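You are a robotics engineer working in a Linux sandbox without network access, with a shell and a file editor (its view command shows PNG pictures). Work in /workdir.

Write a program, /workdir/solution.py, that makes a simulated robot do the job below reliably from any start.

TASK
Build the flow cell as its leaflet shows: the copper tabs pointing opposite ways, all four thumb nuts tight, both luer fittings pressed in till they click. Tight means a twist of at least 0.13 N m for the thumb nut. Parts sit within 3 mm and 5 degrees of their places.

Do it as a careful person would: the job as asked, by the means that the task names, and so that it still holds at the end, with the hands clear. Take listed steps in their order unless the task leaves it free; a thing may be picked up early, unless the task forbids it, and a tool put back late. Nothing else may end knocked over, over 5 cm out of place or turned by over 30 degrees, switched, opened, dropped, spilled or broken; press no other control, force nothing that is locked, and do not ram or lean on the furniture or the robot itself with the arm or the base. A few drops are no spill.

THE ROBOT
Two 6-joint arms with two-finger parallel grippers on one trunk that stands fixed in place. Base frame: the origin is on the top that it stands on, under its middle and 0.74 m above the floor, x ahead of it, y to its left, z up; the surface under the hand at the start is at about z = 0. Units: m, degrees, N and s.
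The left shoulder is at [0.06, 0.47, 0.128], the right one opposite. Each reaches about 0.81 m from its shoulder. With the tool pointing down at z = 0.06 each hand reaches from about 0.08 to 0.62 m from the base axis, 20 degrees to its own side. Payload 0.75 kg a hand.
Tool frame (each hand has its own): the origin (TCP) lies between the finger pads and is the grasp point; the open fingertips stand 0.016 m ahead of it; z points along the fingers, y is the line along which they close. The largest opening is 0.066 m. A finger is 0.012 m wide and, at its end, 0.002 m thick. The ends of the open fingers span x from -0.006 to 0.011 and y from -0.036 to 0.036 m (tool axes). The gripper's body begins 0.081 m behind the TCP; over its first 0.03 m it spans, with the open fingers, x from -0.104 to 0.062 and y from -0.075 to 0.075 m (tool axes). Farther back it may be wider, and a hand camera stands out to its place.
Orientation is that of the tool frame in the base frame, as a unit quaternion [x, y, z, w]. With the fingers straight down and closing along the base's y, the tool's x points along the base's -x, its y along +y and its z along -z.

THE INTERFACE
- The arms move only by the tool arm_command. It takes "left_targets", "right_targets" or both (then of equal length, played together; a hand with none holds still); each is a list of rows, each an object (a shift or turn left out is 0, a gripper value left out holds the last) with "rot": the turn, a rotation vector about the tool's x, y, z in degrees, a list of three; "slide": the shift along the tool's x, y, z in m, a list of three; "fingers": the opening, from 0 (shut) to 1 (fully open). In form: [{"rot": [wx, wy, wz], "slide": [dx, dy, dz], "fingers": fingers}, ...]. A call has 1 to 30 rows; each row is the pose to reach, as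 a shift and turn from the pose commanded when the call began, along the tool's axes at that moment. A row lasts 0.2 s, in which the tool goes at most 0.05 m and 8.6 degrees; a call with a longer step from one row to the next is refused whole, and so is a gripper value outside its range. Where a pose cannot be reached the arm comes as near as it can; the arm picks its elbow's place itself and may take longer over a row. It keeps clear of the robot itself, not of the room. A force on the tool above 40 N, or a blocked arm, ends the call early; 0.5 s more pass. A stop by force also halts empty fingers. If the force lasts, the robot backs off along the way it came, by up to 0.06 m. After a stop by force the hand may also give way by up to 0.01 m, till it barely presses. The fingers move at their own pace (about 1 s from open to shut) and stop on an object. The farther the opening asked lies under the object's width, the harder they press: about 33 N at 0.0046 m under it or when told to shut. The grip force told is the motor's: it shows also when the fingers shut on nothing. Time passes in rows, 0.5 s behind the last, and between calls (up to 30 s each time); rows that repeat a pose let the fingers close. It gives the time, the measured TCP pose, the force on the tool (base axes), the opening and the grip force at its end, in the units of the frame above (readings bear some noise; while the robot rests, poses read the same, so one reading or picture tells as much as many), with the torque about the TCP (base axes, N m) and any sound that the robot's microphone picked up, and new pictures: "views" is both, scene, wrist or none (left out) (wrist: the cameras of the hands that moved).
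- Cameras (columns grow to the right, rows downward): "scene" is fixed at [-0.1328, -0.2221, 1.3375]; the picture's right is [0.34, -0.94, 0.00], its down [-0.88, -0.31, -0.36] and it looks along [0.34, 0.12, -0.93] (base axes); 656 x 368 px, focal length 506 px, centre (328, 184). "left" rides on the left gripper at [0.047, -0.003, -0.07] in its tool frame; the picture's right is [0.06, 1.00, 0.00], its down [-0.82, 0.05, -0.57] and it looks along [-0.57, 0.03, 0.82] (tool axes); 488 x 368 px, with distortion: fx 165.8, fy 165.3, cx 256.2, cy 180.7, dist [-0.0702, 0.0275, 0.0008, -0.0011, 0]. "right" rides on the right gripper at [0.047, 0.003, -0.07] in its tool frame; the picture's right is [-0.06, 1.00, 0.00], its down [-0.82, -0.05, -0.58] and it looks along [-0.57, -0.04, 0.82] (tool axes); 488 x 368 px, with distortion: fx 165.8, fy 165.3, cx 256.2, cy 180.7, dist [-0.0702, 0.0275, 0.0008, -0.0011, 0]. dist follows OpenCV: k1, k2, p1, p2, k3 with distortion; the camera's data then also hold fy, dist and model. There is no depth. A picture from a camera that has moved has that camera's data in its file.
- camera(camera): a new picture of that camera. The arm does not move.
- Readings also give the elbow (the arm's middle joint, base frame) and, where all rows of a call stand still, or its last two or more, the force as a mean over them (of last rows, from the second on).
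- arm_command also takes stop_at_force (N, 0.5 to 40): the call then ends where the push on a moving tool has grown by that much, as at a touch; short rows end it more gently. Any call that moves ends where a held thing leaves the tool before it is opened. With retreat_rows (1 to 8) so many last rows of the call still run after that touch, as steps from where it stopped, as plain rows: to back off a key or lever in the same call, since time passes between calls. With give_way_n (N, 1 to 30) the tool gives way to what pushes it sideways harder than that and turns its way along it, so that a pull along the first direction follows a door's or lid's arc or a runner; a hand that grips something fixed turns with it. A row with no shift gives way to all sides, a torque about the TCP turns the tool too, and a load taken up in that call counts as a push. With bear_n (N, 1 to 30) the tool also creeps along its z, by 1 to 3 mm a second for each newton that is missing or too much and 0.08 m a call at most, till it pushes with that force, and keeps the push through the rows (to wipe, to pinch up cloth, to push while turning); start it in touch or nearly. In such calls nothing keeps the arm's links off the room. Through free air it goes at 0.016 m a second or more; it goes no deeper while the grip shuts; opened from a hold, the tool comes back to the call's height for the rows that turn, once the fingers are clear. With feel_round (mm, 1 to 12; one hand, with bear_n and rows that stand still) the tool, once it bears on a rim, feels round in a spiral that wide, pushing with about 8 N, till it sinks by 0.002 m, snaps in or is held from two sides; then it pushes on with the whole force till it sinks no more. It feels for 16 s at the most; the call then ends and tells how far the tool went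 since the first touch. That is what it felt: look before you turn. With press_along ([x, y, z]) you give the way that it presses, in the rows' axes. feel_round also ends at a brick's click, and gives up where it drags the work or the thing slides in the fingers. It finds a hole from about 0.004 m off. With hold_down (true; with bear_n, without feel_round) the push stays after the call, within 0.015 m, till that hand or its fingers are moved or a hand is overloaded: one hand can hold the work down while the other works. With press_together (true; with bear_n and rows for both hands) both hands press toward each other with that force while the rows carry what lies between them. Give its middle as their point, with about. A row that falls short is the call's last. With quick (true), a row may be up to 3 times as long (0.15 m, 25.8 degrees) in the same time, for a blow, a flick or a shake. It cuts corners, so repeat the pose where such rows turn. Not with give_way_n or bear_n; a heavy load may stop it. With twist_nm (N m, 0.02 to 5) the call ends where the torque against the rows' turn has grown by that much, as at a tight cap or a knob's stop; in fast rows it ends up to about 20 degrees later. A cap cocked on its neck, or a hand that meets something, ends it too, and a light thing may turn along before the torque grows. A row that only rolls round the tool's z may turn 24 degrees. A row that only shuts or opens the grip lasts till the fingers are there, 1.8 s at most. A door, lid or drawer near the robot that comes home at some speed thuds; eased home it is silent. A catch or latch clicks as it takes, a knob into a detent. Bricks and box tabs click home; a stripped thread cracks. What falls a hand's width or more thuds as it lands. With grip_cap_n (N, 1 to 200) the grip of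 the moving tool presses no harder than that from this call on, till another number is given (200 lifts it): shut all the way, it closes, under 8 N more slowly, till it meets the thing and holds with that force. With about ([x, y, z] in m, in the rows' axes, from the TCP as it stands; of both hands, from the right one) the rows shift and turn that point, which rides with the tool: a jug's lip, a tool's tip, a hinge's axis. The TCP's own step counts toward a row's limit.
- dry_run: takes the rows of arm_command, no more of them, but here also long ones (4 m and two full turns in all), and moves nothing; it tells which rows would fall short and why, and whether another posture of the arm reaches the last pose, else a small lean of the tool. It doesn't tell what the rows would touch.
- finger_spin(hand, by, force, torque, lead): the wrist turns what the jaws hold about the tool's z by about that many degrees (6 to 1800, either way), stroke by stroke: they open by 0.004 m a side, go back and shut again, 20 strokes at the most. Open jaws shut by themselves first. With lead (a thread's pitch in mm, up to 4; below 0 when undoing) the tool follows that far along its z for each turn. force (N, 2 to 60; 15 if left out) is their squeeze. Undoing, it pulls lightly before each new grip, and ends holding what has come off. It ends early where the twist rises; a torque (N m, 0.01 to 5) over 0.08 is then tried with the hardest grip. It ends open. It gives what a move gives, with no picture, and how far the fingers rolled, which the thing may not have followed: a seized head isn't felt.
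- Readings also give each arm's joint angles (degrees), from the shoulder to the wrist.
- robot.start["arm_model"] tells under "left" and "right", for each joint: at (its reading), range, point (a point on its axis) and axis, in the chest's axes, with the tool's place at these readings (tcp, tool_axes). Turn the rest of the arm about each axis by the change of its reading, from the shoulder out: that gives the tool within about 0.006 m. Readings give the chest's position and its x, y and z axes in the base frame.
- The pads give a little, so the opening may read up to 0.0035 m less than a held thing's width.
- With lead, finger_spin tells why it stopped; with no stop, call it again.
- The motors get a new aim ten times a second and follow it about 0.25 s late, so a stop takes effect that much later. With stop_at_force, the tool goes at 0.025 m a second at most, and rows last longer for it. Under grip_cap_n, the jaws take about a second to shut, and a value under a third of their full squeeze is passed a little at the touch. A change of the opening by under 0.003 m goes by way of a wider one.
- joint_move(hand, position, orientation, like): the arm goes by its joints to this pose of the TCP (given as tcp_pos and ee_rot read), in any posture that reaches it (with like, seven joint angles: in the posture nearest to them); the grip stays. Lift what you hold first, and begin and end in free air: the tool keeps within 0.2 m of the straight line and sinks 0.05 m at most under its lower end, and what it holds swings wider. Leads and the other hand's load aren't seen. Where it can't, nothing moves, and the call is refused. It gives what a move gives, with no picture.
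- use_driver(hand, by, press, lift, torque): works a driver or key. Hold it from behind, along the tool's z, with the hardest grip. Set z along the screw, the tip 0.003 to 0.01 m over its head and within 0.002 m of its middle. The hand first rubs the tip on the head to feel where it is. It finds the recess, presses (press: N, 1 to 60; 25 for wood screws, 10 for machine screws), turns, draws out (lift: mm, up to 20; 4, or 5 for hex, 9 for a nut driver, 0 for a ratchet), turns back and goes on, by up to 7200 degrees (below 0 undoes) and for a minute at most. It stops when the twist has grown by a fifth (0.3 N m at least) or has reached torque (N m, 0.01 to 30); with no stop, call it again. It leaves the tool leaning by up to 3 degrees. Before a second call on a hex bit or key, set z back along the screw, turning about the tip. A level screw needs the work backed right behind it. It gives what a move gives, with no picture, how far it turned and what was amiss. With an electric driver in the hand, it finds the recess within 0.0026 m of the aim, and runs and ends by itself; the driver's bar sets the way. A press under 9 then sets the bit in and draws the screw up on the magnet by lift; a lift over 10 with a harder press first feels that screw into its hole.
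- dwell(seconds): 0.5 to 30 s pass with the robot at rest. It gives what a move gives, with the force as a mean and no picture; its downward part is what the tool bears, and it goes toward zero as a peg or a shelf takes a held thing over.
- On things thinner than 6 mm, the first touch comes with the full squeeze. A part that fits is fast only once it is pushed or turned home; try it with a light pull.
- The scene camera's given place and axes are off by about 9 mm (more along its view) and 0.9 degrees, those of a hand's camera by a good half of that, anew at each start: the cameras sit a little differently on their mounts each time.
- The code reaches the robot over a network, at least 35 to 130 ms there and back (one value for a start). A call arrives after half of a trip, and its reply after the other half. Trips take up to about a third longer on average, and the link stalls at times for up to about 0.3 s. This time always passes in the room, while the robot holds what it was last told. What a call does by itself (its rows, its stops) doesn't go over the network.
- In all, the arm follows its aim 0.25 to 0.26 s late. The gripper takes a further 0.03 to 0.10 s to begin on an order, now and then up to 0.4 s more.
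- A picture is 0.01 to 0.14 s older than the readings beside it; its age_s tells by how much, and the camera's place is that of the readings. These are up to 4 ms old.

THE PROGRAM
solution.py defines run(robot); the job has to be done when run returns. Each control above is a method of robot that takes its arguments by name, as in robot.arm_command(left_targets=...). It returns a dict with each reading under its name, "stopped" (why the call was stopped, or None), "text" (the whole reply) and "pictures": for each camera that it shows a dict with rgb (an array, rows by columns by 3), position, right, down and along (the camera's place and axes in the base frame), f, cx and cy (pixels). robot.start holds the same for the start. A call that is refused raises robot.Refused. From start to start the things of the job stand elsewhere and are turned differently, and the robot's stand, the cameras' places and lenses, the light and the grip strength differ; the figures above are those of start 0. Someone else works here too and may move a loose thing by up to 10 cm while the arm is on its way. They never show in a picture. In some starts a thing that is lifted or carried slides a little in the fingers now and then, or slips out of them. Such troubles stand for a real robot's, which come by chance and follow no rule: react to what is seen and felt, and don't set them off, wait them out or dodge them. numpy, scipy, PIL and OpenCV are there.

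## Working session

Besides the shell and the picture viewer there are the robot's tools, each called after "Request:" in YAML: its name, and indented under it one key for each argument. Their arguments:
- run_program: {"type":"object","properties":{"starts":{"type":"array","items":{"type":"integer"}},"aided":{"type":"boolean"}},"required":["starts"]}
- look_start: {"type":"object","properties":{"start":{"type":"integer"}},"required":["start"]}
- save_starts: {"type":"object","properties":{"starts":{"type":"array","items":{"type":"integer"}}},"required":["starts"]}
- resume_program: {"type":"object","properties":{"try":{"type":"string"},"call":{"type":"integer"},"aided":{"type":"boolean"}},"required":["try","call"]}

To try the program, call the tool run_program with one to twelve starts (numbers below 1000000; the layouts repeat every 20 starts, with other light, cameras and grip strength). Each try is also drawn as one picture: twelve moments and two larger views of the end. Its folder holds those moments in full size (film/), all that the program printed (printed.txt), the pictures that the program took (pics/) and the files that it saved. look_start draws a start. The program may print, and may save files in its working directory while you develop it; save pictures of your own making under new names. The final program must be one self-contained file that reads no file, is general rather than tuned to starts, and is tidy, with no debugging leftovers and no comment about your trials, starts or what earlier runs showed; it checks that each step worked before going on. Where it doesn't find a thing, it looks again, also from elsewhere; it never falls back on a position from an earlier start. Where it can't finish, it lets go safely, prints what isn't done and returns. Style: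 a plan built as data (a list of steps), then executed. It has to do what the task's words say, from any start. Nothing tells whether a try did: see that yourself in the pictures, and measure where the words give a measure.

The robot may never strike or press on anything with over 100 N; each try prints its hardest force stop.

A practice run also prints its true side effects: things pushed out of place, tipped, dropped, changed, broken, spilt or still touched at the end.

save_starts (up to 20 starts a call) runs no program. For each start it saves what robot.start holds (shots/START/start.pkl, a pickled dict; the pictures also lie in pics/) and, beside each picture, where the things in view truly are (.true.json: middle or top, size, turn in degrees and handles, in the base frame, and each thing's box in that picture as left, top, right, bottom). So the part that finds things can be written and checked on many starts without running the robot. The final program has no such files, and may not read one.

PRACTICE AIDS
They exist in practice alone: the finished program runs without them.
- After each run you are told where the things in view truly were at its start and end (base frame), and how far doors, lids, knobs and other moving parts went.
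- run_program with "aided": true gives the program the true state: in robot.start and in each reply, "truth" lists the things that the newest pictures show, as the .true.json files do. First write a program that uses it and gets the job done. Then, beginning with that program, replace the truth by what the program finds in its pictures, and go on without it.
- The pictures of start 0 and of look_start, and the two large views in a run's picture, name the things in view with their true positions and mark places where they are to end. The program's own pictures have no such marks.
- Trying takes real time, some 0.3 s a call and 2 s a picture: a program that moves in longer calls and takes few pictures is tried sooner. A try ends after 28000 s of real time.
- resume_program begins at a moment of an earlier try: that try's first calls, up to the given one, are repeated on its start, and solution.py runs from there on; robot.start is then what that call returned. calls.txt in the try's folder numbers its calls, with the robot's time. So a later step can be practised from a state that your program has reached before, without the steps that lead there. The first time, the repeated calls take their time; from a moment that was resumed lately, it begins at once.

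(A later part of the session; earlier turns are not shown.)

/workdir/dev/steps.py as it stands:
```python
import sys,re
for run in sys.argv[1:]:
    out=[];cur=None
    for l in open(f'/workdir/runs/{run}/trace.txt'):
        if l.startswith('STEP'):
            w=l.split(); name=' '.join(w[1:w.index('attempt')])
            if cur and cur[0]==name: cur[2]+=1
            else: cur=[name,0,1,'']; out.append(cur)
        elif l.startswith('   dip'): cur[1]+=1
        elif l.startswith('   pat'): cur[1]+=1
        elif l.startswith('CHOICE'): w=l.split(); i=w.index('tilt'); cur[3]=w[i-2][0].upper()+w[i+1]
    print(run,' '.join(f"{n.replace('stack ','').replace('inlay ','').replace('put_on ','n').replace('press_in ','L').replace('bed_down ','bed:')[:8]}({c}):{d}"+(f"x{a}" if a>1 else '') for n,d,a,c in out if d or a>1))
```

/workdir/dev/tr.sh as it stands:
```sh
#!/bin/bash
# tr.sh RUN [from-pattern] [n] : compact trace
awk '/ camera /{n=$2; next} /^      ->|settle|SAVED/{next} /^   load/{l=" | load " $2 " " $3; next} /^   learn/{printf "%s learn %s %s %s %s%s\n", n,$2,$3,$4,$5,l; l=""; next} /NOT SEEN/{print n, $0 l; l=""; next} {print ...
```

Request:
run_program:
  starts: [83,103,74,75,61,62,64,65,66,67,68,70]
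  aided: true

```text
start 83: the program ran to its end; ended at 727 s after 307 calls; force stops 1, the hardest at 44 N; side effects: none; picture: runs/027_start83/film.png
truly, at the start (base frame, m): cell base middle [0.282, -0.035, 0.041], turned -17.0 degrees; copper collector middle [0.127, 0.272, 0.016], turned 99.0 degrees; graphite electrode middle [0.168, -0.246, 0.018], turned -71.0 degrees; gasket middle [0.238, 0.154, 0.016], turned -81.0 degrees; flow frame middle [0.149, 0.139, 0.019], turned -81.0 degrees; membrane plate middle [0.209, -0.364, 0.016], turned -71.0 degrees; flow frame middle [0.253, -0.216, 0.019], turned -71.0 degrees; gasket middle [0.306, 0.292, 0.016], turned -81.0 degrees; graphite electrode middle [0.327, 0.169, 0.018], turned -81.0 degrees; copper collector middle [0.297, -0.344, 0.016], turned -71.0 degrees; end plate middle [0.218, 0.277, 0.02], turned -81.0 degrees; carbon felt block middle [0.338, -0.187, 0.019], turned -71.0 degrees; thumb nut middle [0.161, -0.073, 0.008], turned 107.0 degrees; thumb nut middle [0.421, -0.056, 0.008], turned -69.0 degrees; thumb nut middle [0.497, -0.016, 0.008], turned -64.0 degrees; thumb nut middle [0.464, -0.107, 0.008], turned -91.0 degrees
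truly, at the end (base frame, m): cell base middle [0.307, -0.038, 0.041], turned -20.0 degrees; copper collector middle [0.113, 0.278, 0.016], turned 129.0 degrees; graphite electrode middle [0.168, -0.246, 0.018], turned -71.0 degrees; gasket middle [0.238, 0.154, 0.016], turned -81.0 degrees; flow frame middle [0.143, 0.134, 0.019], turned -93.0 degrees; membrane plate middle [0.209, -0.364, 0.016], turned -71.0 degrees; flow frame middle [0.253, -0.216, 0.019], turned -71.0 degrees; gasket middle [0.307, 0.292, 0.016], turned -81.0 degrees; graphite electrode middle [0.328, 0.169, 0.018], turned -81.0 degrees; copper collector middle [0.162, 0.219, 0.021], turned -108.0 degrees; end plate middle [0.218, 0.278, 0.02], turned -81.0 degrees; carbon felt block middle [0.338, -0.187, 0.019], turned -71.0 degrees; thumb nut middle [0.161, -0.073, 0.008], turned 107.0 degrees; thumb nut middle [0.421, -0.056, 0.008], turned -69.0 degrees; thumb nut middle [0.497, -0.016, 0.008], turned -64.0 degrees; thumb nut middle [0.464, -0.107, 0.008], turned -91.0 degrees
stack copper: the copper won't go in
stack copper: the base isn't where it was
bed_down copper: the copper hangs on the rods
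bed_down copper: the copper hangs on the rods
bed_down copper: the copper hangs on the rods
stack graphite: the base isn't where it was
stack graphite: the base isn't where it was
stack graphite: the base isn't where it was
stack graphite: the base isn't where it was
stack graphite: the base isn't where it was
stack graphite: the base isn't where it was
Not done: stack graphite, bed_down graphite, stack gasket, bed_down gasket, stack frame, bed_down frame, stack membrane, bed_down membrane, stack frame, bed_down frame, inlay felt, tuck_in felt, stack gasket, bed_down gasket, stack graphite, bed_down graphite, stack copper, bed_down copper, stack end plate, bed_down end plate, put_on 0, run_down 0, put_on 1, run_down 1, put_on 2, run_down 2, put_on 3, run_down 3, tighten 0, tighten 1, tighten 2, tighten 3, tighten 0, tighten 1, tighten 2, tighten 3, press_in luer, press_in luer

start 103: the program ran to its end; ended at 2128 s after 1149 calls; force stops 0; side effects: none; picture: runs/027_start103/film.png
truly, at the start (base frame, m): cell base middle [0.282, -0.035, 0.041], turned -17.0 degrees; copper collector middle [0.127, 0.272, 0.016], turned 99.0 degrees; graphite electrode middle [0.168, -0.246, 0.018], turned -71.0 degrees; gasket middle [0.238, 0.154, 0.016], turned -81.0 degrees; flow frame middle [0.149, 0.139, 0.019], turned -81.0 degrees; membrane plate middle [0.209, -0.364, 0.016], turned -71.0 degrees; flow frame middle [0.253, -0.216, 0.019], turned -71.0 degrees; gasket middle [0.306, 0.292, 0.016], turned -81.0 degrees; graphite electrode middle [0.327, 0.169, 0.018], turned -81.0 degrees; copper collector middle [0.297, -0.344, 0.016], turned -71.0 degrees; end plate middle [0.218, 0.277, 0.02], turned -81.0 degrees; carbon felt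 block middle [0.338, -0.187, 0.019], turned -71.0 degrees; thumb nut middle [0.161, -0.073, 0.008], turned 107.0 degrees; thumb nut middle [0.421, -0.056, 0.008], turned -69.0 degrees; thumb nut middle [0.497, -0.016, 0.008], turned -64.0 degrees; thumb nut middle [0.464, -0.107, 0.008], turned -91.0 degrees
truly, at the end (base frame, m): cell base middle [0.28, -0.038, 0.041], turned -16.0 degrees; copper collector middle [0.29, -0.041, 0.058], turned -16.0 degrees; graphite electrode middle [0.281, -0.038, 0.028], turned 164.0 degrees; gasket middle [0.28, -0.038, 0.051], turned -15.0 degrees; flow frame middle [0.28, -0.038, 0.046], turned -16.0 degrees; membrane plate middle [0.28, -0.038, 0.042], turned 164.0 degrees; flow frame middle [0.28, -0.038, 0.037], turned 165.0 degrees; gasket middle [0.28, -0.038, 0.032], turned -16.0 degrees; graphite electrode middle [0.281, -0.038, 0.055], turned -16.0 degrees; copper collector middle [0.271, -0.035, 0.025], turned 164.0 degrees; end plate middle [0.28, -0.038, 0.064], turned -16.0 degrees; thumb nut middle [0.24, -0.049, 0.077], turned 179.0 degrees; thumb nut middle [0.251, -0.008, 0.077], turned -36.0 degrees; thumb nut middle [0.309, -0.068, 0.077], turned -14.0 degrees; thumb nut middle [0.321, -0.028, 0.077], turned 20.0 degrees; luer fitting middle [0.268, -0.035, 0.076], turned 79.0 degrees
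put_on 3: the nut doesn't lie as it seemed to
tighten 2: the nut isn't tight yet
press_in luer: the luer lay the wrong way round
press_in luer: the luer didn't click
The flow cell is built.

start 74: the program ran to its end; ended at 1983 s after 1072 calls; force stops 0; side effects: none; picture: runs/027_start74/film.png
truly, at the start (base frame, m): cell base middle [0.138, -0.239, 0.041], turned 14.0 degrees; copper collector middle [0.26, 0.05, 0.016], turned 90.0 degrees; graphite electrode middle [0.26, -0.375, 0.018], turned -90.0 degrees; gasket middle [0.35, -0.085, 0.016], turned -90.0 degrees; flow frame middle [0.26, -0.085, 0.019], turned -90.0 degrees; membrane plate middle [0.26, -0.5, 0.016], turned -90.0 degrees; flow frame middle [0.35, -0.375, 0.019], turned -90.0 degrees; gasket middle [0.44, 0.04, 0.016], turned -90.0 degrees; graphite electrode middle [0.44, -0.085, 0.018], turned -90.0 degrees; copper collector middle [0.35, -0.51, 0.016], turned -90.0 degrees; end plate middle [0.35, 0.04, 0.02], turned -90.0 degrees; carbon felt block middle [0.44, -0.375, 0.019], turned -90.0 degrees; thumb nut middle [0.399, 0.125, 0.008], turned -54.0 degrees; thumb nut middle [0.389, -0.268, 0.008], turned -72.0 degrees; thumb nut middle [0.312, -0.249, 0.008], turned -2.0 degrees; luer fitting middle [0.279, -0.181, 0.015], turned 30.0 degrees
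truly, at the end (base frame, m): cell base middle [0.137, -0.243, 0.041], turned 15.0 degrees; copper collector middle [0.147, -0.24, 0.025], turned 14.0 degrees; graphite electrode middle [0.138, -0.243, 0.028], turned -166.0 degrees; gasket middle [0.138, -0.242, 0.032], turned -166.0 degrees; flow frame middle [0.138, -0.242, 0.046], turned -166.0 degrees; membrane plate middle [0.138, -0.242, 0.041], turned 14.0 degrees; flow frame middle [0.138, -0.242, 0.036], turned -166.0 degrees; gasket middle [0.137, -0.243, 0.051], turned -165.0 degrees; graphite electrode middle [0.137, -0.243, 0.054], turned -165.0 degrees; copper collector middle [0.128, -0.245, 0.058], turned -165.0 degrees; end plate middle [0.137, -0.242, 0.064], turned -166.0 degrees; thumb nut middle [0.097, -0.231, 0.077], turned 114.0 degrees; thumb nut middle [0.177, -0.254, 0.076], turned -148.0 degrees; thumb nut middle [0.108, -0.272, 0.077], turned -162.0 degrees; thumb nut middle [0.167, -0.213, 0.077], turned -81.0 degrees; luer fitting middle [0.124, -0.246, 0.076], turned -16.0 degrees
inlay felt: the felt won't go in
The flow cell is built.

start 75: the program ran to its end; ended at 2151 s after 1117 calls; force stops 0; side effects: none; picture: runs/027_start75/film.png
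truly, at the start (base frame, m): cell base middle [0.346, -0.131, 0.041], turned 140.0 degrees; copper collector middle [0.205, 0.198, 0.016], turned 90.0 degrees; graphite electrode middle [0.259, -0.3, 0.018], turned -92.0 degrees; gasket middle [0.296, 0.063, 0.016], turned -90.0 degrees; flow frame middle [0.206, 0.063, 0.019], turned -90.0 degrees; membrane plate middle [0.255, -0.425, 0.016], turned -92.0 degrees; flow frame middle [0.349, -0.303, 0.019], turned -92.0 degrees; gasket middle [0.385, 0.189, 0.016], turned -90.0 degrees; graphite electrode middle [0.386, 0.064, 0.018], turned -90.0 degrees; copper collector middle [0.344, -0.438, 0.016], turned -92.0 degrees; end plate middle [0.295, 0.188, 0.02], turned -90.0 degrees; carbon felt block middle [0.439, -0.306, 0.019], turned -92.0 degrees; thumb nut middle [0.47, -0.14, 0.008], turned -119.0 degrees; thumb nut middle [0.541, -0.406, 0.008], turned -128.0 degrees; thumb nut middle [0.323, -0.028, 0.008], turned -89.0 degrees; thumb nut middle [0.47, -0.039, 0.008], turned -142.0 degrees
truly, at the end (base frame, m): cell base middle [0.344, -0.133, 0.041], turned 141.0 degrees; copper collector middle [0.352, -0.14, 0.025], turned -40.0 degrees; graphite electrode middle [0.344, -0.134, 0.028], turned -39.0 degrees; gasket middle [0.343, -0.134, 0.051], turned 141.0 degrees; flow frame middle [0.344, -0.133, 0.046], turned 141.0 degrees; membrane plate middle [0.344, -0.133, 0.041], turned 141.0 degrees; flow frame middle [0.344, -0.133, 0.037], turned 141.0 degrees; gasket middle [0.344, -0.134, 0.032], turned -38.0 degrees; graphite electrode middle [0.344, -0.133, 0.055], turned -38.0 degrees; copper collector middle [0.336, -0.127, 0.058], turned 141.0 degrees; end plate middle [0.343, -0.133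, 0.064], turned -39.0 degrees; thumb nut middle [0.385, -0.14, 0.077], turned -150.0 degrees; thumb nut middle [0.302, -0.127, 0.077], turned -91.0 degrees; thumb nut middle [0.358, -0.172, 0.077], turned 4.0 degrees; thumb nut middle [0.329, -0.094, 0.077], turned -165.0 degrees; luer fitting middle [0.333, -0.125, 0.076], turned 36.0 degrees
press_in luer: the luer didn't click
The flow cell is built.

start 61: the program ran to its end; ended at 1894 s after 864 calls; force stops 0; side effects: none; picture: runs/027_start61/film.png
truly, at the start (base frame, m): cell base middle [0.239, -0.125, 0.041], turned -89.0 degrees; copper collector middle [0.234, 0.219, 0.016], turned 70.0 degrees; graphite electrode middle [0.26, -0.275, 0.018], turned -90.0 degrees; gasket middle [0.273, 0.062, 0.016], turned -110.0 degrees; flow frame middle [0.188, 0.092, 0.019], turned -110.0 degrees; membrane plate middle [0.26, -0.4, 0.016], turned -90.0 degrees; flow frame middle [0.35, -0.275, 0.019], turned -90.0 degrees; gasket middle [0.4, 0.149, 0.016], turned -110.0 degrees; graphite electrode middle [0.357, 0.031, 0.018], turned -110.0 degrees; copper collector middle [0.35, -0.41, 0.016], turned -90.0 degrees; end plate middle [0.315, 0.179, 0.02], turned -110.0 degrees; carbon felt block middle [0.44, -0.275, 0.019], turned -90.0 degrees; thumb nut middle [0.395, -0.177, 0.008], turned 164.0 degrees; thumb nut middle [0.465, -0.164, 0.008], turned 155.0 degrees; thumb nut middle [0.319, -0.175, 0.008], turned 44.0 degrees; thumb nut middle [0.365, -0.112, 0.008], turned 125.0 degrees
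truly, at the end (base frame, m): cell base middle [0.239, -0.125, 0.041], turned -88.0 degrees; copper collector middle [0.238, -0.116, 0.025], turned 92.0 degrees; graphite electrode middle [0.239, -0.125, 0.055], turned 92.0 degrees; gasket middle [0.238, -0.126, 0.032], turned -89.0 degrees; flow frame middle [0.239, -0.126, 0.037], turned -89.0 degrees; membrane plate middle [0.239, -0.126, 0.042], turned -89.0 degrees; flow frame middle [0.239, -0.126, 0.046], turned -89.0 degrees; gasket middle [0.239, -0.126, 0.051], turned -89.0 degrees; graphite electrode middle [0.239, -0.126, 0.029], turned -89.0 degrees; copper collector middle [0.239, -0.135, 0.058], turned -89.0 degrees; end plate middle [0.238, -0.125, 0.064], turned -89.0 degrees; thumb nut middle [0.412, -0.208, 0.008], turned -106.0 degrees; thumb nut middle [0.216, -0.09, 0.077], turned 140.0 degrees; thumb nut middle [0.319, -0.175, 0.008], turned 44.0 degrees; thumb nut middle [0.365, -0.111, 0.008], turned 124.0 degrees; luer fitting middle [0.283, -0.506, 0.015], turned -169.0 degrees
stack frame: the frame slipped out of the fingers
put_on 0: the nut slipped out of the fingers
put_on 0: the nut slipped out of the fingers
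run_down 0: the nut isn't down yet
run_down 0: the nut isn't down yet
run_down 0: the nut isn't down yet
run_down 0: the nut isn't down yet
run_down 0: the nut isn't down yet
run_down 0: the nut isn't down yet
Not done: run_down 0, put_on 1, run_down 1, put_on 2, run_down 2, put_on 3, run_down 3, tighten 0, tighten 1, tighten 2, tighten 3, tighten 0, tighten 1, tighten 2, tighten 3, press_in luer, press_in luer

start 62: the program ran to its end; ended at 1988 s after 1046 calls; force stops 0; side effects: none; picture: runs/027_start62/film.png
truly, at the start (base frame, m): cell base middle [0.297, -0.04, 0.041], turned -94.0 degrees; copper collector middle [0.289, 0.243, 0.016], turned 88.0 degrees; graphite electrode middle [0.165, -0.179, 0.018], turned -93.0 degrees; gasket middle [0.373, 0.104, 0.016], turned -92.0 degrees; flow frame middle [0.283, 0.108, 0.019], turned -92.0 degrees; membrane plate middle [0.157, -0.304, 0.016], turned -93.0 degrees; flow frame middle [0.254, -0.184, 0.019], turned -93.0 degrees; gasket middle [0.468, 0.225, 0.016], turned -92.0 degrees; graphite electrode middle [0.462, 0.1, 0.018], turned -92.0 degrees; copper collector middle [0.247, -0.319, 0.016], turned -93.0 degrees; end plate middle [0.378, 0.229, 0.02], turned -92.0 degrees; carbon felt block middle [0.344, -0.189, 0.019], turned -93.0 degrees; thumb nut middle [0.175, -0.01, 0.008], turned 165.0 degrees; thumb nut middle [0.424, -0.052, 0.008], turned -76.0 degrees; thumb nut middle [0.144, 0.11, 0.008], turned -83.0 degrees; thumb nut middle [0.43, 0.002, 0.008], turned 177.0 degrees
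truly, at the end (base frame, m): cell base middle [0.297, -0.041, 0.041], turned -94.0 degrees; copper collector middle [0.298, -0.032, 0.025], turned 86.0 degrees; graphite electrode middle [0.297, -0.041, 0.055], turned -94.0 degrees; gasket middle [0.297, -0.04, 0.032], turned -95.0 degrees; flow frame middle [0.297, -0.041, 0.046], turned -94.0 degrees; membrane plate middle [0.296, -0.041, 0.041], turned -94.0 degrees; flow frame middle [0.297, -0.041, 0.037], turned -94.0 degrees; gasket middle [0.296, -0.041, 0.051], turned -94.0 degrees; graphite electrode middle [0.296, -0.041, 0.028], turned -94.0 degrees; copper collector middle [0.296, -0.051, 0.058], turned -94.0 degrees; end plate middle [0.297, -0.041, 0.064], turned -94.0 degrees; thumb nut middle [0.315, -0.078, 0.077], turned 66.0 degrees; thumb nut middle [0.32, -0.007, 0.077], turned -129.0 degrees; thumb nut middle [0.278, -0.003, 0.077], turned -89.0 degrees; thumb nut middle [0.273, -0.075, 0.077], turned -153.0 degrees; luer fitting middle [0.298, -0.028, 0.076], turned -97.0 degrees
The flow cell is built.

start 64: the program ran to its end; ended at 1641 s after 787 calls; force stops 0; side effects: fc nut on the floor; picture: runs/027_start64/film.png
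truly, at the start (base frame, m): cell base middle [0.302, -0.077, 0.041], turned -86.0 degrees; copper collector middle [0.218, 0.247, 0.016], turned 92.0 degrees; graphite electrode middle [0.274, -0.244, 0.018], turned -88.0 degrees; gasket middle [0.312, 0.115, 0.016], turned -88.0 degrees; flow frame middle [0.222, 0.112, 0.019], turned -88.0 degrees; membrane plate middle [0.278, -0.369, 0.016], turned -88.0 degrees; flow frame middle [0.364, -0.241, 0.019], turned -88.0 degrees; gasket middle [0.398, 0.242, 0.016], turned -88.0 degrees; graphite electrode middle [0.402, 0.117, 0.018], turned -88.0 degrees; copper collector middle [0.368, -0.376, 0.016], turned -88.0 degrees; end plate middle [0.308, 0.239, 0.02], turned -88.0 degrees; carbon felt block middle [0.454, -0.238, 0.019], turned -88.0 degrees; thumb nut middle [0.406, -0.066, 0.008], turned 94.0 degrees; thumb nut middle [0.207, -0.04, 0.008], turned -141.0 degrees; thumb nut middle [0.414, -0.016, 0.008], turned -180.0 degrees; thumb nut middle [0.189, -0.184, 0.008], turned 106.0 degrees
truly, at the end (base frame, m): cell base middle [0.303, -0.077, 0.041], turned -85.0 degrees; copper collector middle [0.302, -0.067, 0.058], turned 95.0 degrees; graphite electrode middle [0.302, -0.076, 0.028], turned -86.0 degrees; gasket middle [0.302, -0.077, 0.032], turned -85.0 degrees; flow frame middle [0.302, -0.076, 0.046], turned -85.0 degrees; membrane plate middle [0.302, -0.076, 0.042], turned -85.0 degrees; flow frame middle [0.303, -0.076, 0.037], turned -85.0 degrees; gasket middle [0.303, -0.076, 0.051], turned -85.0 degrees; graphite electrode middle [0.303, -0.076, 0.055], turned -86.0 degrees; copper collector middle [0.303, -0.087, 0.025], turned -85.0 degrees; end plate middle [0.303, -0.076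, 0.064], turned -85.0 degrees; thumb nut middle [0.321, -0.039, 0.077], turned 43.0 degrees; thumb nut middle [0.326, -0.111, 0.077], turned -11.0 degrees; thumb nut middle [0.279, -0.043, 0.077], turned 118.0 degrees; luer fitting middle [0.065, -0.059, 0.007], turned 154.0 degrees; luer fitting middle [0.552, -0.376, 0.015], turned 92.0 degrees
stack end plate: the end plate slipped out of the fingers
put_on 3: the nut slipped out of the fingers
run_down 3: the fingers lost the nut
run_down 3: there is no nut on the rod
put_on 3: no nut is to be seen
put_on 3: no nut is to be seen
put_on 3: no nut is to be seen
put_on 3: no nut is to be seen
put_on 3: no nut is to be seen
Not done: put_on 3, run_down 3, tighten 0, tighten 1, tighten 2, tighten 3, tighten 0, tighten 1, tighten 2, tighten 3, press_in luer, press_in luer

start 65: the program ran to its end; ended at 1997 s after 1012 calls; force stops 0; side effects: none; picture: runs/027_start65/film.png
truly, at the start (base frame, m): cell base middle [0.279, -0.025, 0.041], turned -17.0 degrees; copper collector middle [0.12, 0.242, 0.016], turned 117.0 degrees; graphite electrode middle [0.159, -0.212, 0.018], turned -92.0 degrees; gasket middle [0.261, 0.162, 0.016], turned -63.0 degrees; flow frame middle [0.181, 0.122, 0.019], turned -63.0 degrees; membrane plate middle [0.154, -0.337, 0.016], turned -92.0 degrees; flow frame middle [0.249, -0.216, 0.019], turned -92.0 degrees; gasket middle [0.285, 0.314, 0.016], turned -63.0 degrees; graphite electrode middle [0.342, 0.203, 0.018], turned -63.0 degrees; copper collector middle [0.244, -0.35, 0.016], turned -92.0 degrees; end plate middle [0.205, 0.274, 0.02], turned -63.0 degrees; carbon felt block middle [0.339, -0.219, 0.019], turned -92.0 degrees;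 thumb nut middle [0.142, -0.108, 0.008], turned -154.0 degrees; thumb nut middle [0.461, -0.032, 0.008], turned -124.0 degrees; thumb nut middle [0.419, -0.178, 0.008], turned 156.0 degrees; thumb nut middle [0.482, 0.248, 0.008], turned -40.0 degrees
truly, at the end (base frame, m): cell base middle [0.278, -0.027, 0.041], turned -17.0 degrees; copper collector middle [0.289, -0.03, 0.058], turned -17.0 degrees; graphite electrode middle [0.279, -0.027, 0.028], turned 163.0 degrees; gasket middle [0.279, -0.027, 0.051], turned -17.0 degrees; flow frame middle [0.278, -0.027, 0.046], turned -17.0 degrees; membrane plate middle [0.279, -0.027, 0.042], turned 162.0 degrees; flow frame middle [0.279, -0.027, 0.037], turned 163.0 degrees; gasket middle [0.278, -0.027, 0.032], turned -17.0 degrees; graphite electrode middle [0.279, -0.028, 0.055], turned -17.0 degrees; copper collector middle [0.27, -0.024, 0.025], turned 163.0 degrees; end plate middle [0.279, -0.027, 0.064], turned -17.0 degrees; thumb nut middle [0.319, -0.018, 0.077], turned -169.0 degrees; thumb nut middle [0.307, -0.058, 0.077], turned -50.0 degrees; thumb nut middle [0.238, -0.037, 0.077], turned -113.0 degrees; thumb nut middle [0.25, 0.004, 0.077], turned -43.0 degrees; luer fitting middle [0.267, -0.024, 0.076], turned -114.0 degrees
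inlay felt: the fingers didn't get hold of the felt
run_down 0: the nut isn't down yet
The flow cell is built.

start 66: the program ran to its end; ended at 877 s after 378 calls; force stops 0; side effects: none; picture: runs/027_start66/film.png
truly, at the start (base frame, m): cell base middle [0.361, -0.033, 0.041], turned -66.0 degrees; copper collector middle [0.26, 0.25, 0.016], turned 90.0 degrees; graphite electrode middle [0.262, -0.228, 0.018], turned -84.0 degrees; gasket middle [0.35, 0.115, 0.016], turned -90.0 degrees; flow frame middle [0.26, 0.115, 0.019], turned -90.0 degrees; membrane plate middle [0.275, -0.352, 0.016], turned -84.0 degrees; flow frame middle [0.352, -0.218, 0.019], turned -84.0 degrees; gasket middle [0.44, 0.24, 0.016], turned -90.0 degrees; graphite electrode middle [0.44, 0.115, 0.018], turned -90.0 degrees; copper collector middle [0.366, -0.353, 0.016], turned -84.0 degrees; end plate middle [0.35, 0.24, 0.02], turned -90.0 degrees; carbon felt block middle [0.441, -0.209, 0.019], turned -84.0 degrees; thumb nut middle [0.569, 0.257, 0.008], turned 173.0 degrees; thumb nut middle [0.144, -0.028, 0.008], turned -142.0 degrees; thumb nut middle [0.231, -0.02, 0.008], turned 47.0 degrees; thumb nut middle [0.132, 0.04, 0.008], turned 98.0 degrees
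truly, at the end (base frame, m): cell base middle [0.361, -0.033, 0.041], turned -66.0 degrees; copper collector middle [0.26, 0.25, 0.016], turned 90.0 degrees; graphite electrode middle [0.417, 0.101, 0.023], turned -95.0 degrees; gasket middle [0.35, 0.115, 0.016], turned -90.0 degrees; flow frame middle [0.26, 0.115, 0.019], turned -90.0 degrees; membrane plate middle [0.275, -0.352, 0.016], turned -84.0 degrees; flow frame middle [0.361, -0.034, 0.032], turned -66.0 degrees; gasket middle [0.361, -0.034, 0.027], turned -66.0 degrees; graphite electrode middle [0.441, 0.114, 0.018], turned -90.0 degrees; copper collector middle [0.366, -0.042, 0.025], turned -66.0 degrees; end plate middle [0.35, 0.24, 0.02], turned -90.0 degrees; carbon felt block middle [0.441, -0.209, 0.019], turned -84.0 degrees; thumb nut middle [0.569, 0.257, 0.008], turned 173.0 degrees; thumb nut middle [0.144, -0.028, 0.008], turned -142.0 degrees; thumb nut middle [0.231, -0.02, 0.008], turned 47.0 degrees; thumb nut middle [0.132, 0.04, 0.008], turned 98.0 degrees
stack frame: the fingers didn't get hold of the frame
stack membrane: the fingers didn't get hold of the membrane
stack membrane: the fingers didn't get hold of the membrane
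stack membrane: the fingers didn't get hold of the membrane
stack membrane: the fingers didn't get hold of the membrane
stack membrane: the fingers didn't get hold of the membrane
stack membrane: the fingers didn't get hold of the membrane
Not done: stack membrane, bed_down membrane, stack frame, bed_down frame, inlay felt, tuck_in felt, stack gasket, bed_down gasket, stack graphite, bed_down graphite, stack copper, bed_down copper, stack end plate, bed_down end plate, put_on 0, run_down 0, put_on 1, run_down 1, put_on 2, run_down 2, put_on 3, run_down 3, tighten 0, tighten 1, tighten 2, tighten 3, tighten 0, tighten 1, tighten 2, tighten 3, press_in luer, press_in luer

start 67: the program ran to its end; ended at 2187 s after 1119 calls; force stops 0; side effects: none; picture: runs/027_start67/film.png
truly, at the start (base frame, m): cell base middle [0.134, -0.111, 0.041], turned -73.0 degrees; copper collector middle [0.244, 0.178, 0.016], turned 94.0 degrees; graphite electrode middle [0.21, -0.319, 0.018], turned -73.0 degrees; gasket middle [0.342, 0.049, 0.016], turned -86.0 degrees; flow frame middle [0.252, 0.043, 0.019], turned -86.0 degrees; membrane plate middle [0.247, -0.439, 0.016], turned -73.0 degrees; flow frame middle [0.296, -0.293, 0.019], turned -73.0 degrees; gasket middle [0.424, 0.18, 0.016], turned -86.0 degrees; graphite electrode middle [0.432, 0.055, 0.018], turned -86.0 degrees; copper collector middle [0.336, -0.421, 0.016], turned -73.0 degrees; end plate middle [0.334, 0.174, 0.02], turned -86.0 degrees; carbon felt block middle [0.382, -0.266, 0.019], turned -73.0 degrees; thumb nut middle [0.402, -0.109, 0.008], turned 9.0 degrees; thumb nut middle [0.513, -0.419, 0.008], turned -60.0 degrees; thumb nut middle [0.348, -0.17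, 0.008], turned 140.0 degrees; thumb nut middle [0.377, -0.068, 0.008], turned -80.0 degrees
truly, at the end (base frame, m): cell base middle [0.135, -0.112, 0.041], turned -74.0 degrees; copper collector middle [0.132, -0.103, 0.025], turned 106.0 degrees; graphite electrode middle [0.134, -0.113, 0.028], turned -74.0 degrees; gasket middle [0.135, -0.112, 0.032], turned -74.0 degrees; flow frame middle [0.135, -0.112, 0.036], turned -74.0 degrees; membrane plate middle [0.134, -0.112, 0.041], turned -74.0 degrees; flow frame middle [0.134, -0.112, 0.046], turned 106.0 degrees; gasket middle [0.134, -0.112, 0.051], turned -74.0 degrees; graphite electrode middle [0.135, -0.112, 0.054], turned -74.0 degrees; copper collector middle [0.138, -0.122, 0.058], turned -74.0 degrees; end plate middle [0.134, -0.112, 0.064], turned -73.0 degrees; thumb nut middle [0.165, -0.141, 0.077], turned -67.0 degrees; thumb nut middle [0.124, -0.153, 0.077], turned -115.0 degrees; thumb nut middle [0.104, -0.083, 0.077], turned -98.0 degrees; thumb nut middle [0.145, -0.072, 0.077], turned 128.0 degrees; luer fitting middle [0.131, -0.1, 0.076], turned -161.0 degrees
The flow cell is built.

start 68: the program ran to its end; ended at 2632 s after 1408 calls; force stops 0; side effects: none; picture: runs/027_start68/film.png
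truly, at the start (base frame, m): cell base middle [0.264, -0.028, 0.041], turned -80.0 degrees; copper collector middle [0.276, 0.272, 0.016], turned 95.0 degrees; graphite electrode middle [0.28, -0.172, 0.018], turned -92.0 degrees; gasket middle [0.378, 0.146, 0.016], turned -85.0 degrees; flow frame middle [0.288, 0.138, 0.019], turned -85.0 degrees; membrane plate middle [0.276, -0.297, 0.016], turned -92.0 degrees; flow frame middle [0.37, -0.174, 0.019], turned -92.0 degrees; gasket middle [0.456, 0.279, 0.016], turned -85.0 degrees; graphite electrode middle [0.468, 0.154, 0.018], turned -85.0 degrees; copper collector middle [0.366, -0.309, 0.016], turned -92.0 degrees; end plate middle [0.367, 0.271, 0.02], turned -85.0 degrees; carbon felt block middle [0.46, -0.177, 0.019], turned -92.0 degrees; thumb nut middle [0.459, -0.016, 0.008], turned -62.0 degrees; thumb nut middle [0.124, 0.134, 0.008], turned 129.0 degrees; thumb nut middle [0.36, -0.062, 0.008], turned 17.0 degrees; thumb nut middle [0.43, -0.076, 0.008], turned 130.0 degrees
truly, at the end (base frame, m): cell base middle [0.263, -0.029, 0.041], turned -80.0 degrees; copper collector middle [0.261, -0.02, 0.025], turned 100.0 degrees; graphite electrode middle [0.263, -0.03, 0.028], turned -80.0 degrees; gasket middle [0.263, -0.03, 0.051], turned -80.0 degrees; flow frame middle [0.263, -0.029, 0.036], turned -79.0 degrees; membrane plate middle [0.263, -0.03, 0.041], turned -80.0 degrees; flow frame middle [0.263, -0.03, 0.046], turned -80.0 degrees; gasket middle [0.263, -0.029, 0.031], turned -79.0 degrees; graphite electrode middle [0.263, -0.029, 0.054], turned -80.0 degrees; copper collector middle [0.264, -0.039, 0.058], turned -79.0 degrees; end plate middle [0.263, -0.03, 0.064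], turned -80.0 degrees; thumb nut middle [0.277, 0.01, 0.077], turned 136.0 degrees; thumb nut middle [0.236, 0.002, 0.077], turned -30.0 degrees; thumb nut middle [0.249, -0.068, 0.077], turned -177.0 degrees; thumb nut middle [0.29, -0.061, 0.077], turned 35.0 degrees; luer fitting middle [0.265, -0.043, 0.076], turned -13.0 degrees
press_in luer: the luer didn't click
press_in luer: the luer didn't click
The flow cell is built.

start 70: the program ran to its end; ended at 2008 s after 1058 calls; force stops 0; side effects: none; picture: runs/027_start70/film.png
truly, at the start (base frame, m): cell base middle [0.336, -0.024, 0.041], turned -95.0 degrees; copper collector middle [0.256, 0.29, 0.016], turned 94.0 degrees; graphite electrode middle [0.259, -0.193, 0.018], turned -86.0 degrees; gasket middle [0.356, 0.161, 0.016], turned -86.0 degrees; flow frame middle [0.266, 0.155, 0.019], turned -86.0 degrees; membrane plate middle [0.267, -0.317, 0.016], turned -86.0 degrees; flow frame middle [0.348, -0.187, 0.019], turned -86.0 degrees; gasket middle [0.437, 0.292, 0.016], turned -86.0 degrees; graphite electrode middle [0.445, 0.168, 0.018], turned -86.0 degrees; copper collector middle [0.357, -0.321, 0.016], turned -86.0 degrees; end plate middle [0.347, 0.286, 0.02], turned -86.0 degrees; carbon felt block middle [0.438, -0.181, 0.019], turned -86.0 degrees; thumb nut middle [0.154, 0.068, 0.008], turned 89.0 degrees; thumb nut middle [0.225, -0.076, 0.008], turned -12.0 degrees; thumb nut middle [0.121, -0.083, 0.008], turned 166.0 degrees; thumb nut middle [0.534, 0.253, 0.008], turned 9.0 degrees
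truly, at the end (base frame, m): cell base middle [0.336, -0.026, 0.041], turned -96.0 degrees; copper collector middle [0.338, -0.017, 0.025], turned 84.0 degrees; graphite electrode middle [0.336, -0.026, 0.028], turned -96.0 degrees; gasket middle [0.336, -0.027, 0.032], turned -97.0 degrees; flow frame middle [0.336, -0.026, 0.046], turned -96.0 degrees; flow frame middle [0.337, -0.026, 0.037], turned -96.0 degrees; gasket middle [0.336, -0.026, 0.051], turned -96.0 degrees; graphite electrode middle [0.337, -0.026, 0.054], turned -96.0 degrees; copper collector middle [0.335, -0.037, 0.058], turned -96.0 degrees; end plate middle [0.337, -0.027, 0.064], turned -96.0 degrees; thumb nut middle [0.319, 0.012, 0.077], turned -20.0 degrees; thumb nut middle [0.361, 0.007, 0.077], turned 133.0 degrees; thumb nut middle [0.353, -0.065, 0.077], turned 72.0 degrees; thumb nut middle [0.311, -0.06, 0.077], turned -105.0 degrees; luer fitting middle [0.338, -0.014, 0.076], turned 36.0 degrees; luer fitting middle [0.335, -0.04, 0.076], turned 129.0 degrees
stack graphite: the graphite slipped out of the fingers
put_on 3: the nut doesn't lie as it seemed to
press_in luer: the luer didn't click
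The flow cell is built.
```

```bash
cd /workdir; python3 dev/steps.py $(cd runs; ls -d 027*) | cut -c1-330; for r in 103 75 68 70; do echo == $r; bash dev/tr.sh 027_start$r | awk '/STEP press_in/{p=1} p' | grep -B4 "didn't click" | cut -c1-120; done
```

```text
027_start103 copper(R35):1 graphite(R35):1 gasket(L35):1 frame(R0):1 membrane(R0):1 frame(L0):1 felt(R0):3 tuck_in ():2 gasket(L0):1 graphite(L10):1 copper(L0):1 end plat(L10):1 n0(R10):1 n1(R10):1 n2(R10):1 n3(L20):1x2 tighten ():0x2 Lluer(R38):5x4
027_start61 copper(L35):1 graphite(L35):2 gasket(L35):1 frame(L35):6x2 membrane(R0):1 frame(R0):1 felt(R0):2 tuck_in ():2 gasket(L35):2 graphite(R0):1 copper(R0):1 end plat(L28):1 n0(R0):1x3 run_down():0x6
027_start62 copper(L35):2 graphite(L35):1 gasket(L35):1 frame(R0):1 membrane(R0):1 bed:memb():1 frame(L10):4 felt(R0):4 tuck_in ():2 gasket(L10):1 graphite(R0):1 copper(R0):1 end plat(L10):1 n0(L0):1 n1(R0):1 n2(R10):1 n3(L20):1 Lluer(R0):2x2
027_start64 copper(R35):1 graphite(R35):1 bed:grap():1 gasket(L35):1 frame(R0):1 membrane(R0):1 frame(R35):1 felt(R0):3 tuck_in ():2 gasket(L35):4 graphite(L20):1 copper(L20):1 end plat(L20):1x2 n0(R0):1 n1(R10):1 n2(R10):1 n3(R28):1x2 run_down():0x2 n3():0x5
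027_start65 copper(R28):1 graphite(R0):1 gasket(L35):1 frame(R0):1 bed:fram():1 membrane(R0):4 frame(L0):1 felt(R0):4x2 tuck_in ():2 gasket(L0):1 graphite(L10):1 bed:grap():1 copper(L0):1 end plat(L10):1 n0(R0):1 run_down():0x2 n1(R0):1 n2(L0):1 n3(R20):1 Lluer(R20):3x2
027_start66 copper(R35):1 graphite(R35):1 bed:grap():1 gasket(L35):1 bed:gask():1 frame(R0):2x2 bed:fram():1 membrane(R0):0x6
027_start67 copper(R35):1 graphite(R35):1 gasket(R35):1 frame(R35):1 membrane(R0):1 frame(R0):1 felt(R0):2 tuck_in ():2 gasket(L10):1 bed:gask():1 graphite(L10):1 copper(R0):1 end plat(L10):1 n0(R0):1 n1(R0):1 n2(R0):1 n3(R0):1 Lluer(R0):2x2
027_start68 copper(L28):1 graphite(R35):1 gasket(L35):2 frame(L0):1 membrane(R0):1 frame(R0):1 felt(R0):6 tuck_in ():2 gasket(L0):1 graphite(L10):1 copper(R0):1 end plat(L10):1 n0(L0):1 n1(R10):1 n2(R20):1 n3(R10):1 Lluer(R10):6x4
027_start70 copper(L35):1 graphite(R35):1 gasket(L35):1 frame(R0):1 membrane(R0):1 frame(L10):1 felt(R0):2 tuck_in ():2 gasket(L10):1 graphite(L10):1x2 copper(R0):1 end plat(L20):1 n0(L0):1 n1(R0):1 n2(R10):1 n3(L20):1x2 Lluer(R10):3x3
027_start74 copper(R28):1 graphite(R35):1 gasket(R35):1 frame(R0):1 membrane(R0):1 frame(R0):1 felt(R0):10x2 tuck_in ():2 gasket(R35):3 graphite(R0):1 copper(R0):1 end plat(R20):1 n0(R0):1 n1(R0):1 n2(R0):1 n3(R35):1 Lluer(R0):2x2
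027_start75 copper(R35):1 graphite(R35):1 gasket(L35):1 frame(R0):1 membrane(R0):1 frame(R0):1 felt(R0):2 tuck_in ():2 gasket(R10):1 graphite(L35):2 bed:grap():1 copper(R0):1 end plat(L35):1 n0(R0):1 n1(R20):1 n2(R20):1 n3(R20):1 Lluer(R0):3x3
027_start83 copper(R35):9x3 bed:copp():4x4 graphite(L0):0x6
== 103
 press [ -6.9 0.5 -10.3 0.3 2.2 0.2] 18.1 
 press [ -7.4 0.8 -10.6 0.5 2.4 0.3] 19.6 
 press [ -8. 0.9 -11.3 0.5 2.6 0.4] 20.6 
 press [ -8.5 0.8 -11.5 0.5 2.9 0.3] 21.1 
TROUBLE press_in luer the luer didn't click
== 75
1055 learn end plate 0.87 0.31 | load 0.85 0.46
 miss [ 0.1 -0.6 -5.9 -0.1 -0.5 0.3] [0.5, 0.5, 6.8]
1056 learn end plate 0.85 0.31 | load 0.91 0.46
 miss [ 0.1 -0.6 -5.8 -0.1 -0.5 0.3] [0.5, 0.5, 6.8]
TROUBLE press_in luer the luer didn't click
== 68
1329 learn end plate 0.78 0.3 | load 0.86 0.43
 miss [-0.5 -1. -5.4 -0. -0.2 -0.1] [1.6, 3.5, 10.6]
1330 learn end plate 0.83 0.3 | load 0.83 0.43
 miss [-0.5 -1. -5.5 -0.1 -0.2 -0.1] [1.6, 3.5, 10.6]
TROUBLE press_in luer the luer didn't click
--
1344 learn end plate 0.81 0.3 | load 0.78 0.44
 miss [-0.9 -0.9 -5.5 -0. 0.1 0. ] [0.4, 3.6, 7.7]
1345 learn end plate 0.8 0.3 | load 0.83 0.45
 miss [-0.9 -1. -5.5 -0.1 0.2 0.1] [0.4, 3.6, 7.7]
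TROUBLE press_in luer the luer didn't click
== 70
 press [ 0.5 0.2 -7.4 0.6 -0.6 0.1] 17.7 
 press [ 0.5 0.2 -7.5 0.7 -0.6 0.2] 18.9 
 press [ 0.6 0.3 -7.5 0.7 -0.7 0.2] 21.1 
 press [ 0.7 0.5 -7.7 0.7 -0.8 0.2] 24.0 
TROUBLE press_in luer the luer didn't click
```

```bash
cd /workdir && bash dev/tr.sh 027_start83 | head -75 | cut -c1-150
```

```text
STEP calibrate right attempt 0 call 0
 mount 0 0.96
mount [ 39.7 2.6 -61.1 -26.8 -28.6 90.1]
STEP calibrate left attempt 0 call 5
 mount 0 0.96
mount [ 40.5 -2.3 -71.1 -28.2 -26.3 83.3]
STEP locate cell attempt 0 call 10
 candidate cell 0.83 [286. -34. 0. 163.6 0. ]
14 learn cell 0.98 0.94 innov
STEP stack copper attempt 0 call 14
 candidate copper 0.75 [ 301. -334. 15. -69.5 0. ]
 candidate copper 0.74 [130. 263. 15. 101.1 0. ]
CHOICE copper right 2.11 tilt 35 [ 301. -334. 15. -69.5 0. ] call 16
 spot copper [ 301. -334. 15. -69.5 0. ] [(0.64, [294.0, -344.0, -73.0])]
19 learn copper 1.0 1.0 innov
CHOICE copper right 2.11 tilt 35 [ 293. -339.5 14.8 -72.1 0. ] call 19
22 learn copper 0.95 0.84 innov
 at grip [ 0.3 0.7 -0.8 -0. -0.1 -0.1] 2.5
 width 0.057 32.9
31 NOT SEEN cell 0.96 0.44 | load 0.93 0.83
31 NOT SEEN cell 0.96 0.44
31 NOT SEEN cell 0.75 0.33
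31 NOT SEEN cell 0.41 0.18
33 NOT SEEN cell 0.88 0.51 | load 0.92 0.84
33 NOT SEEN cell 0.6 0.65
33 NOT SEEN cell 0.47 0.53
33 learn cell 0.61 0.7 innov
 # 34 arm_command right hand out of reach, approached as far as the arm can: row 16 (row 16: joint 5 at its end (1 is at the shoulder); short by 0.005
35 NOT SEEN glimpse cell 0.0 0.0 | load 0.91 0.83
40 NOT SEEN glimpse cell 0.0 0.0 | load 0.9 0.83
 miss [-159.4 76.7 -12.2 3.2 -0.2 -2.4] [-2.4, -11.0, -1.9]
45 NOT SEEN glimpse cell 0.0 0.0 | load 0.9 0.83
 miss [-159.2 77.5 -12.6 3.1 -0.3 -2.2] [-0.9, -1.2, -0.1]
50 NOT SEEN glimpse cell 0.0 0.0 | load 0.91 0.83
 miss [-159.9 77. -12.5 3.2 -0.2 -2.4] [-3.1, -11.0, -2.0]
55 NOT SEEN glimpse cell 0.0 0.0 | load 0.9 0.83
 miss [-159.1 76.4 -15.5 3.3 -0.2 -2.3] [1.8, 5.9, 0.8]
 dip 0 [0. 0.]
57 NOT SEEN glimpse cell 0.0 0.0 | load 0.9 0.83
 miss [-178.7 82.7 -26.1 3.8 1.1 -0.6] [3.7, 15.6, -1.6]
 dip 1 [ 71.5 -33.1]
61 NOT SEEN glimpse cell 0.0 0.0 | load 0.91 0.83
 miss [-183.2 91.7 -7.6 5.3 1.5 -2.2] [2.9, 12.2, -2.1]
 dip 2 [144.8 -70.2]
67 NOT SEEN glimpse cell 0.0 0.0 | load 0.92 0.83
 miss [-189.3 95.4 -8.3 6.5 1.8 -2.8] [2.4, 8.3, -0.4]
 # 69 arm_command right hand out of reach, approached as far as the arm can: row 6 (row 6: joint 5 at its end (1 is at the shoulder); short by 0.004 m
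 dip 3 [ 220.9 -107.5]
70 NOT SEEN glimpse cell 0.0 0.0 | load 0.9 0.83
 miss [-164. 80.2 -19. 5.9 0.7 -4.2] [2.2, 10.4, -1.3]
 # 71 arm_command right hand out of reach, approached as far as the arm can: row 1 (row 1: joint 5 at its end (1 is at the shoulder); short by 0.029 m
 dip 4 [ 285.4 -140.1]
73 NOT SEEN glimpse cell 0.0 0.0 | load 0.76 0.83
 miss [-167.5 82.7 -62.5 6.3 4.2 -3.7] [3.3, 15.3, -0.6]
 # 75 arm_command right hand out of reach, approached as far as the arm can: row 9 (row 9: joint 2, 5 at its end (1 is at the shoulder); short by 0.00
 dip 5 [ 353.8 -173.6]
76 NOT SEEN glimpse cell 0.0 0.0 | load 0.81 0.84
 miss [-137.6 69. -57.4 5.1 -0.6 -5.3] [-2.0, -10.6, 1.6]
 # 77 arm_command right hand out of reach, approached as far as the arm can: row 1 (row 1: joint 2, 5 at its end (1 is at the shoulder); short by 0.03
 # 78 arm_command right hand out of reach, approached as far as the arm can: row 1 (row 1: joint 2, 5 at its end (1 is at the shoulder); short by 0.03
 dip 6 [ 408. -199.8]
79 NOT SEEN glimpse cell 0.0 0.0 | load 0.81 0.84
 miss [-137.3 69. -57.1 5.1 -0.6 -5.3] [-1.9, -10.2, 2.1]
 # 80 arm_command right hand out of reach, approached as far as the arm can: row 1 (row 1: joint 2, 5 at its end (1 is at the shoulder); short by 0.04
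 # 81 arm_command right hand out of reach, approached as far as the arm can: row 1 (row 1: joint 2, 5 at its end (1 is at the shoulder); short by 0.03
 dip 7 [ 462.6 -229.2]
82 NOT SEEN glimpse cell 0.0 0.0 | load 0.8 0.84
 miss [-137.1 69.1 -56.9 5.2 -0.6 -5.4] [-2.2, -9.3, 2.4]
 # 83 arm_command right hand out of reach, approached as far as the arm can: row 1 (row 1: joint 2, 5 at its end (1 is at the shoulder); short by 0.04
TROUBLE stack copper the copper won't go in
 truth: [('cell', [282, -35, 41], -17.0, 0), ('copper', [127, 272, 16], 99.0, 0), ('graphite', [168, -246, 18], -71.0, 0), ('gasket', [238, 154, 16], 
STEP stack copper attempt 1 call 84
 # 86 arm_command right hand out of reach, approached as far as the arm can: row 1 (row 1: joint 2, 5 at its end (1 is at the shoulder); short by 0.04
87 NOT SEEN cell 0.0 0.0 | load 0.8 0.84
87 NOT SEEN cell 0.3 0.31
```

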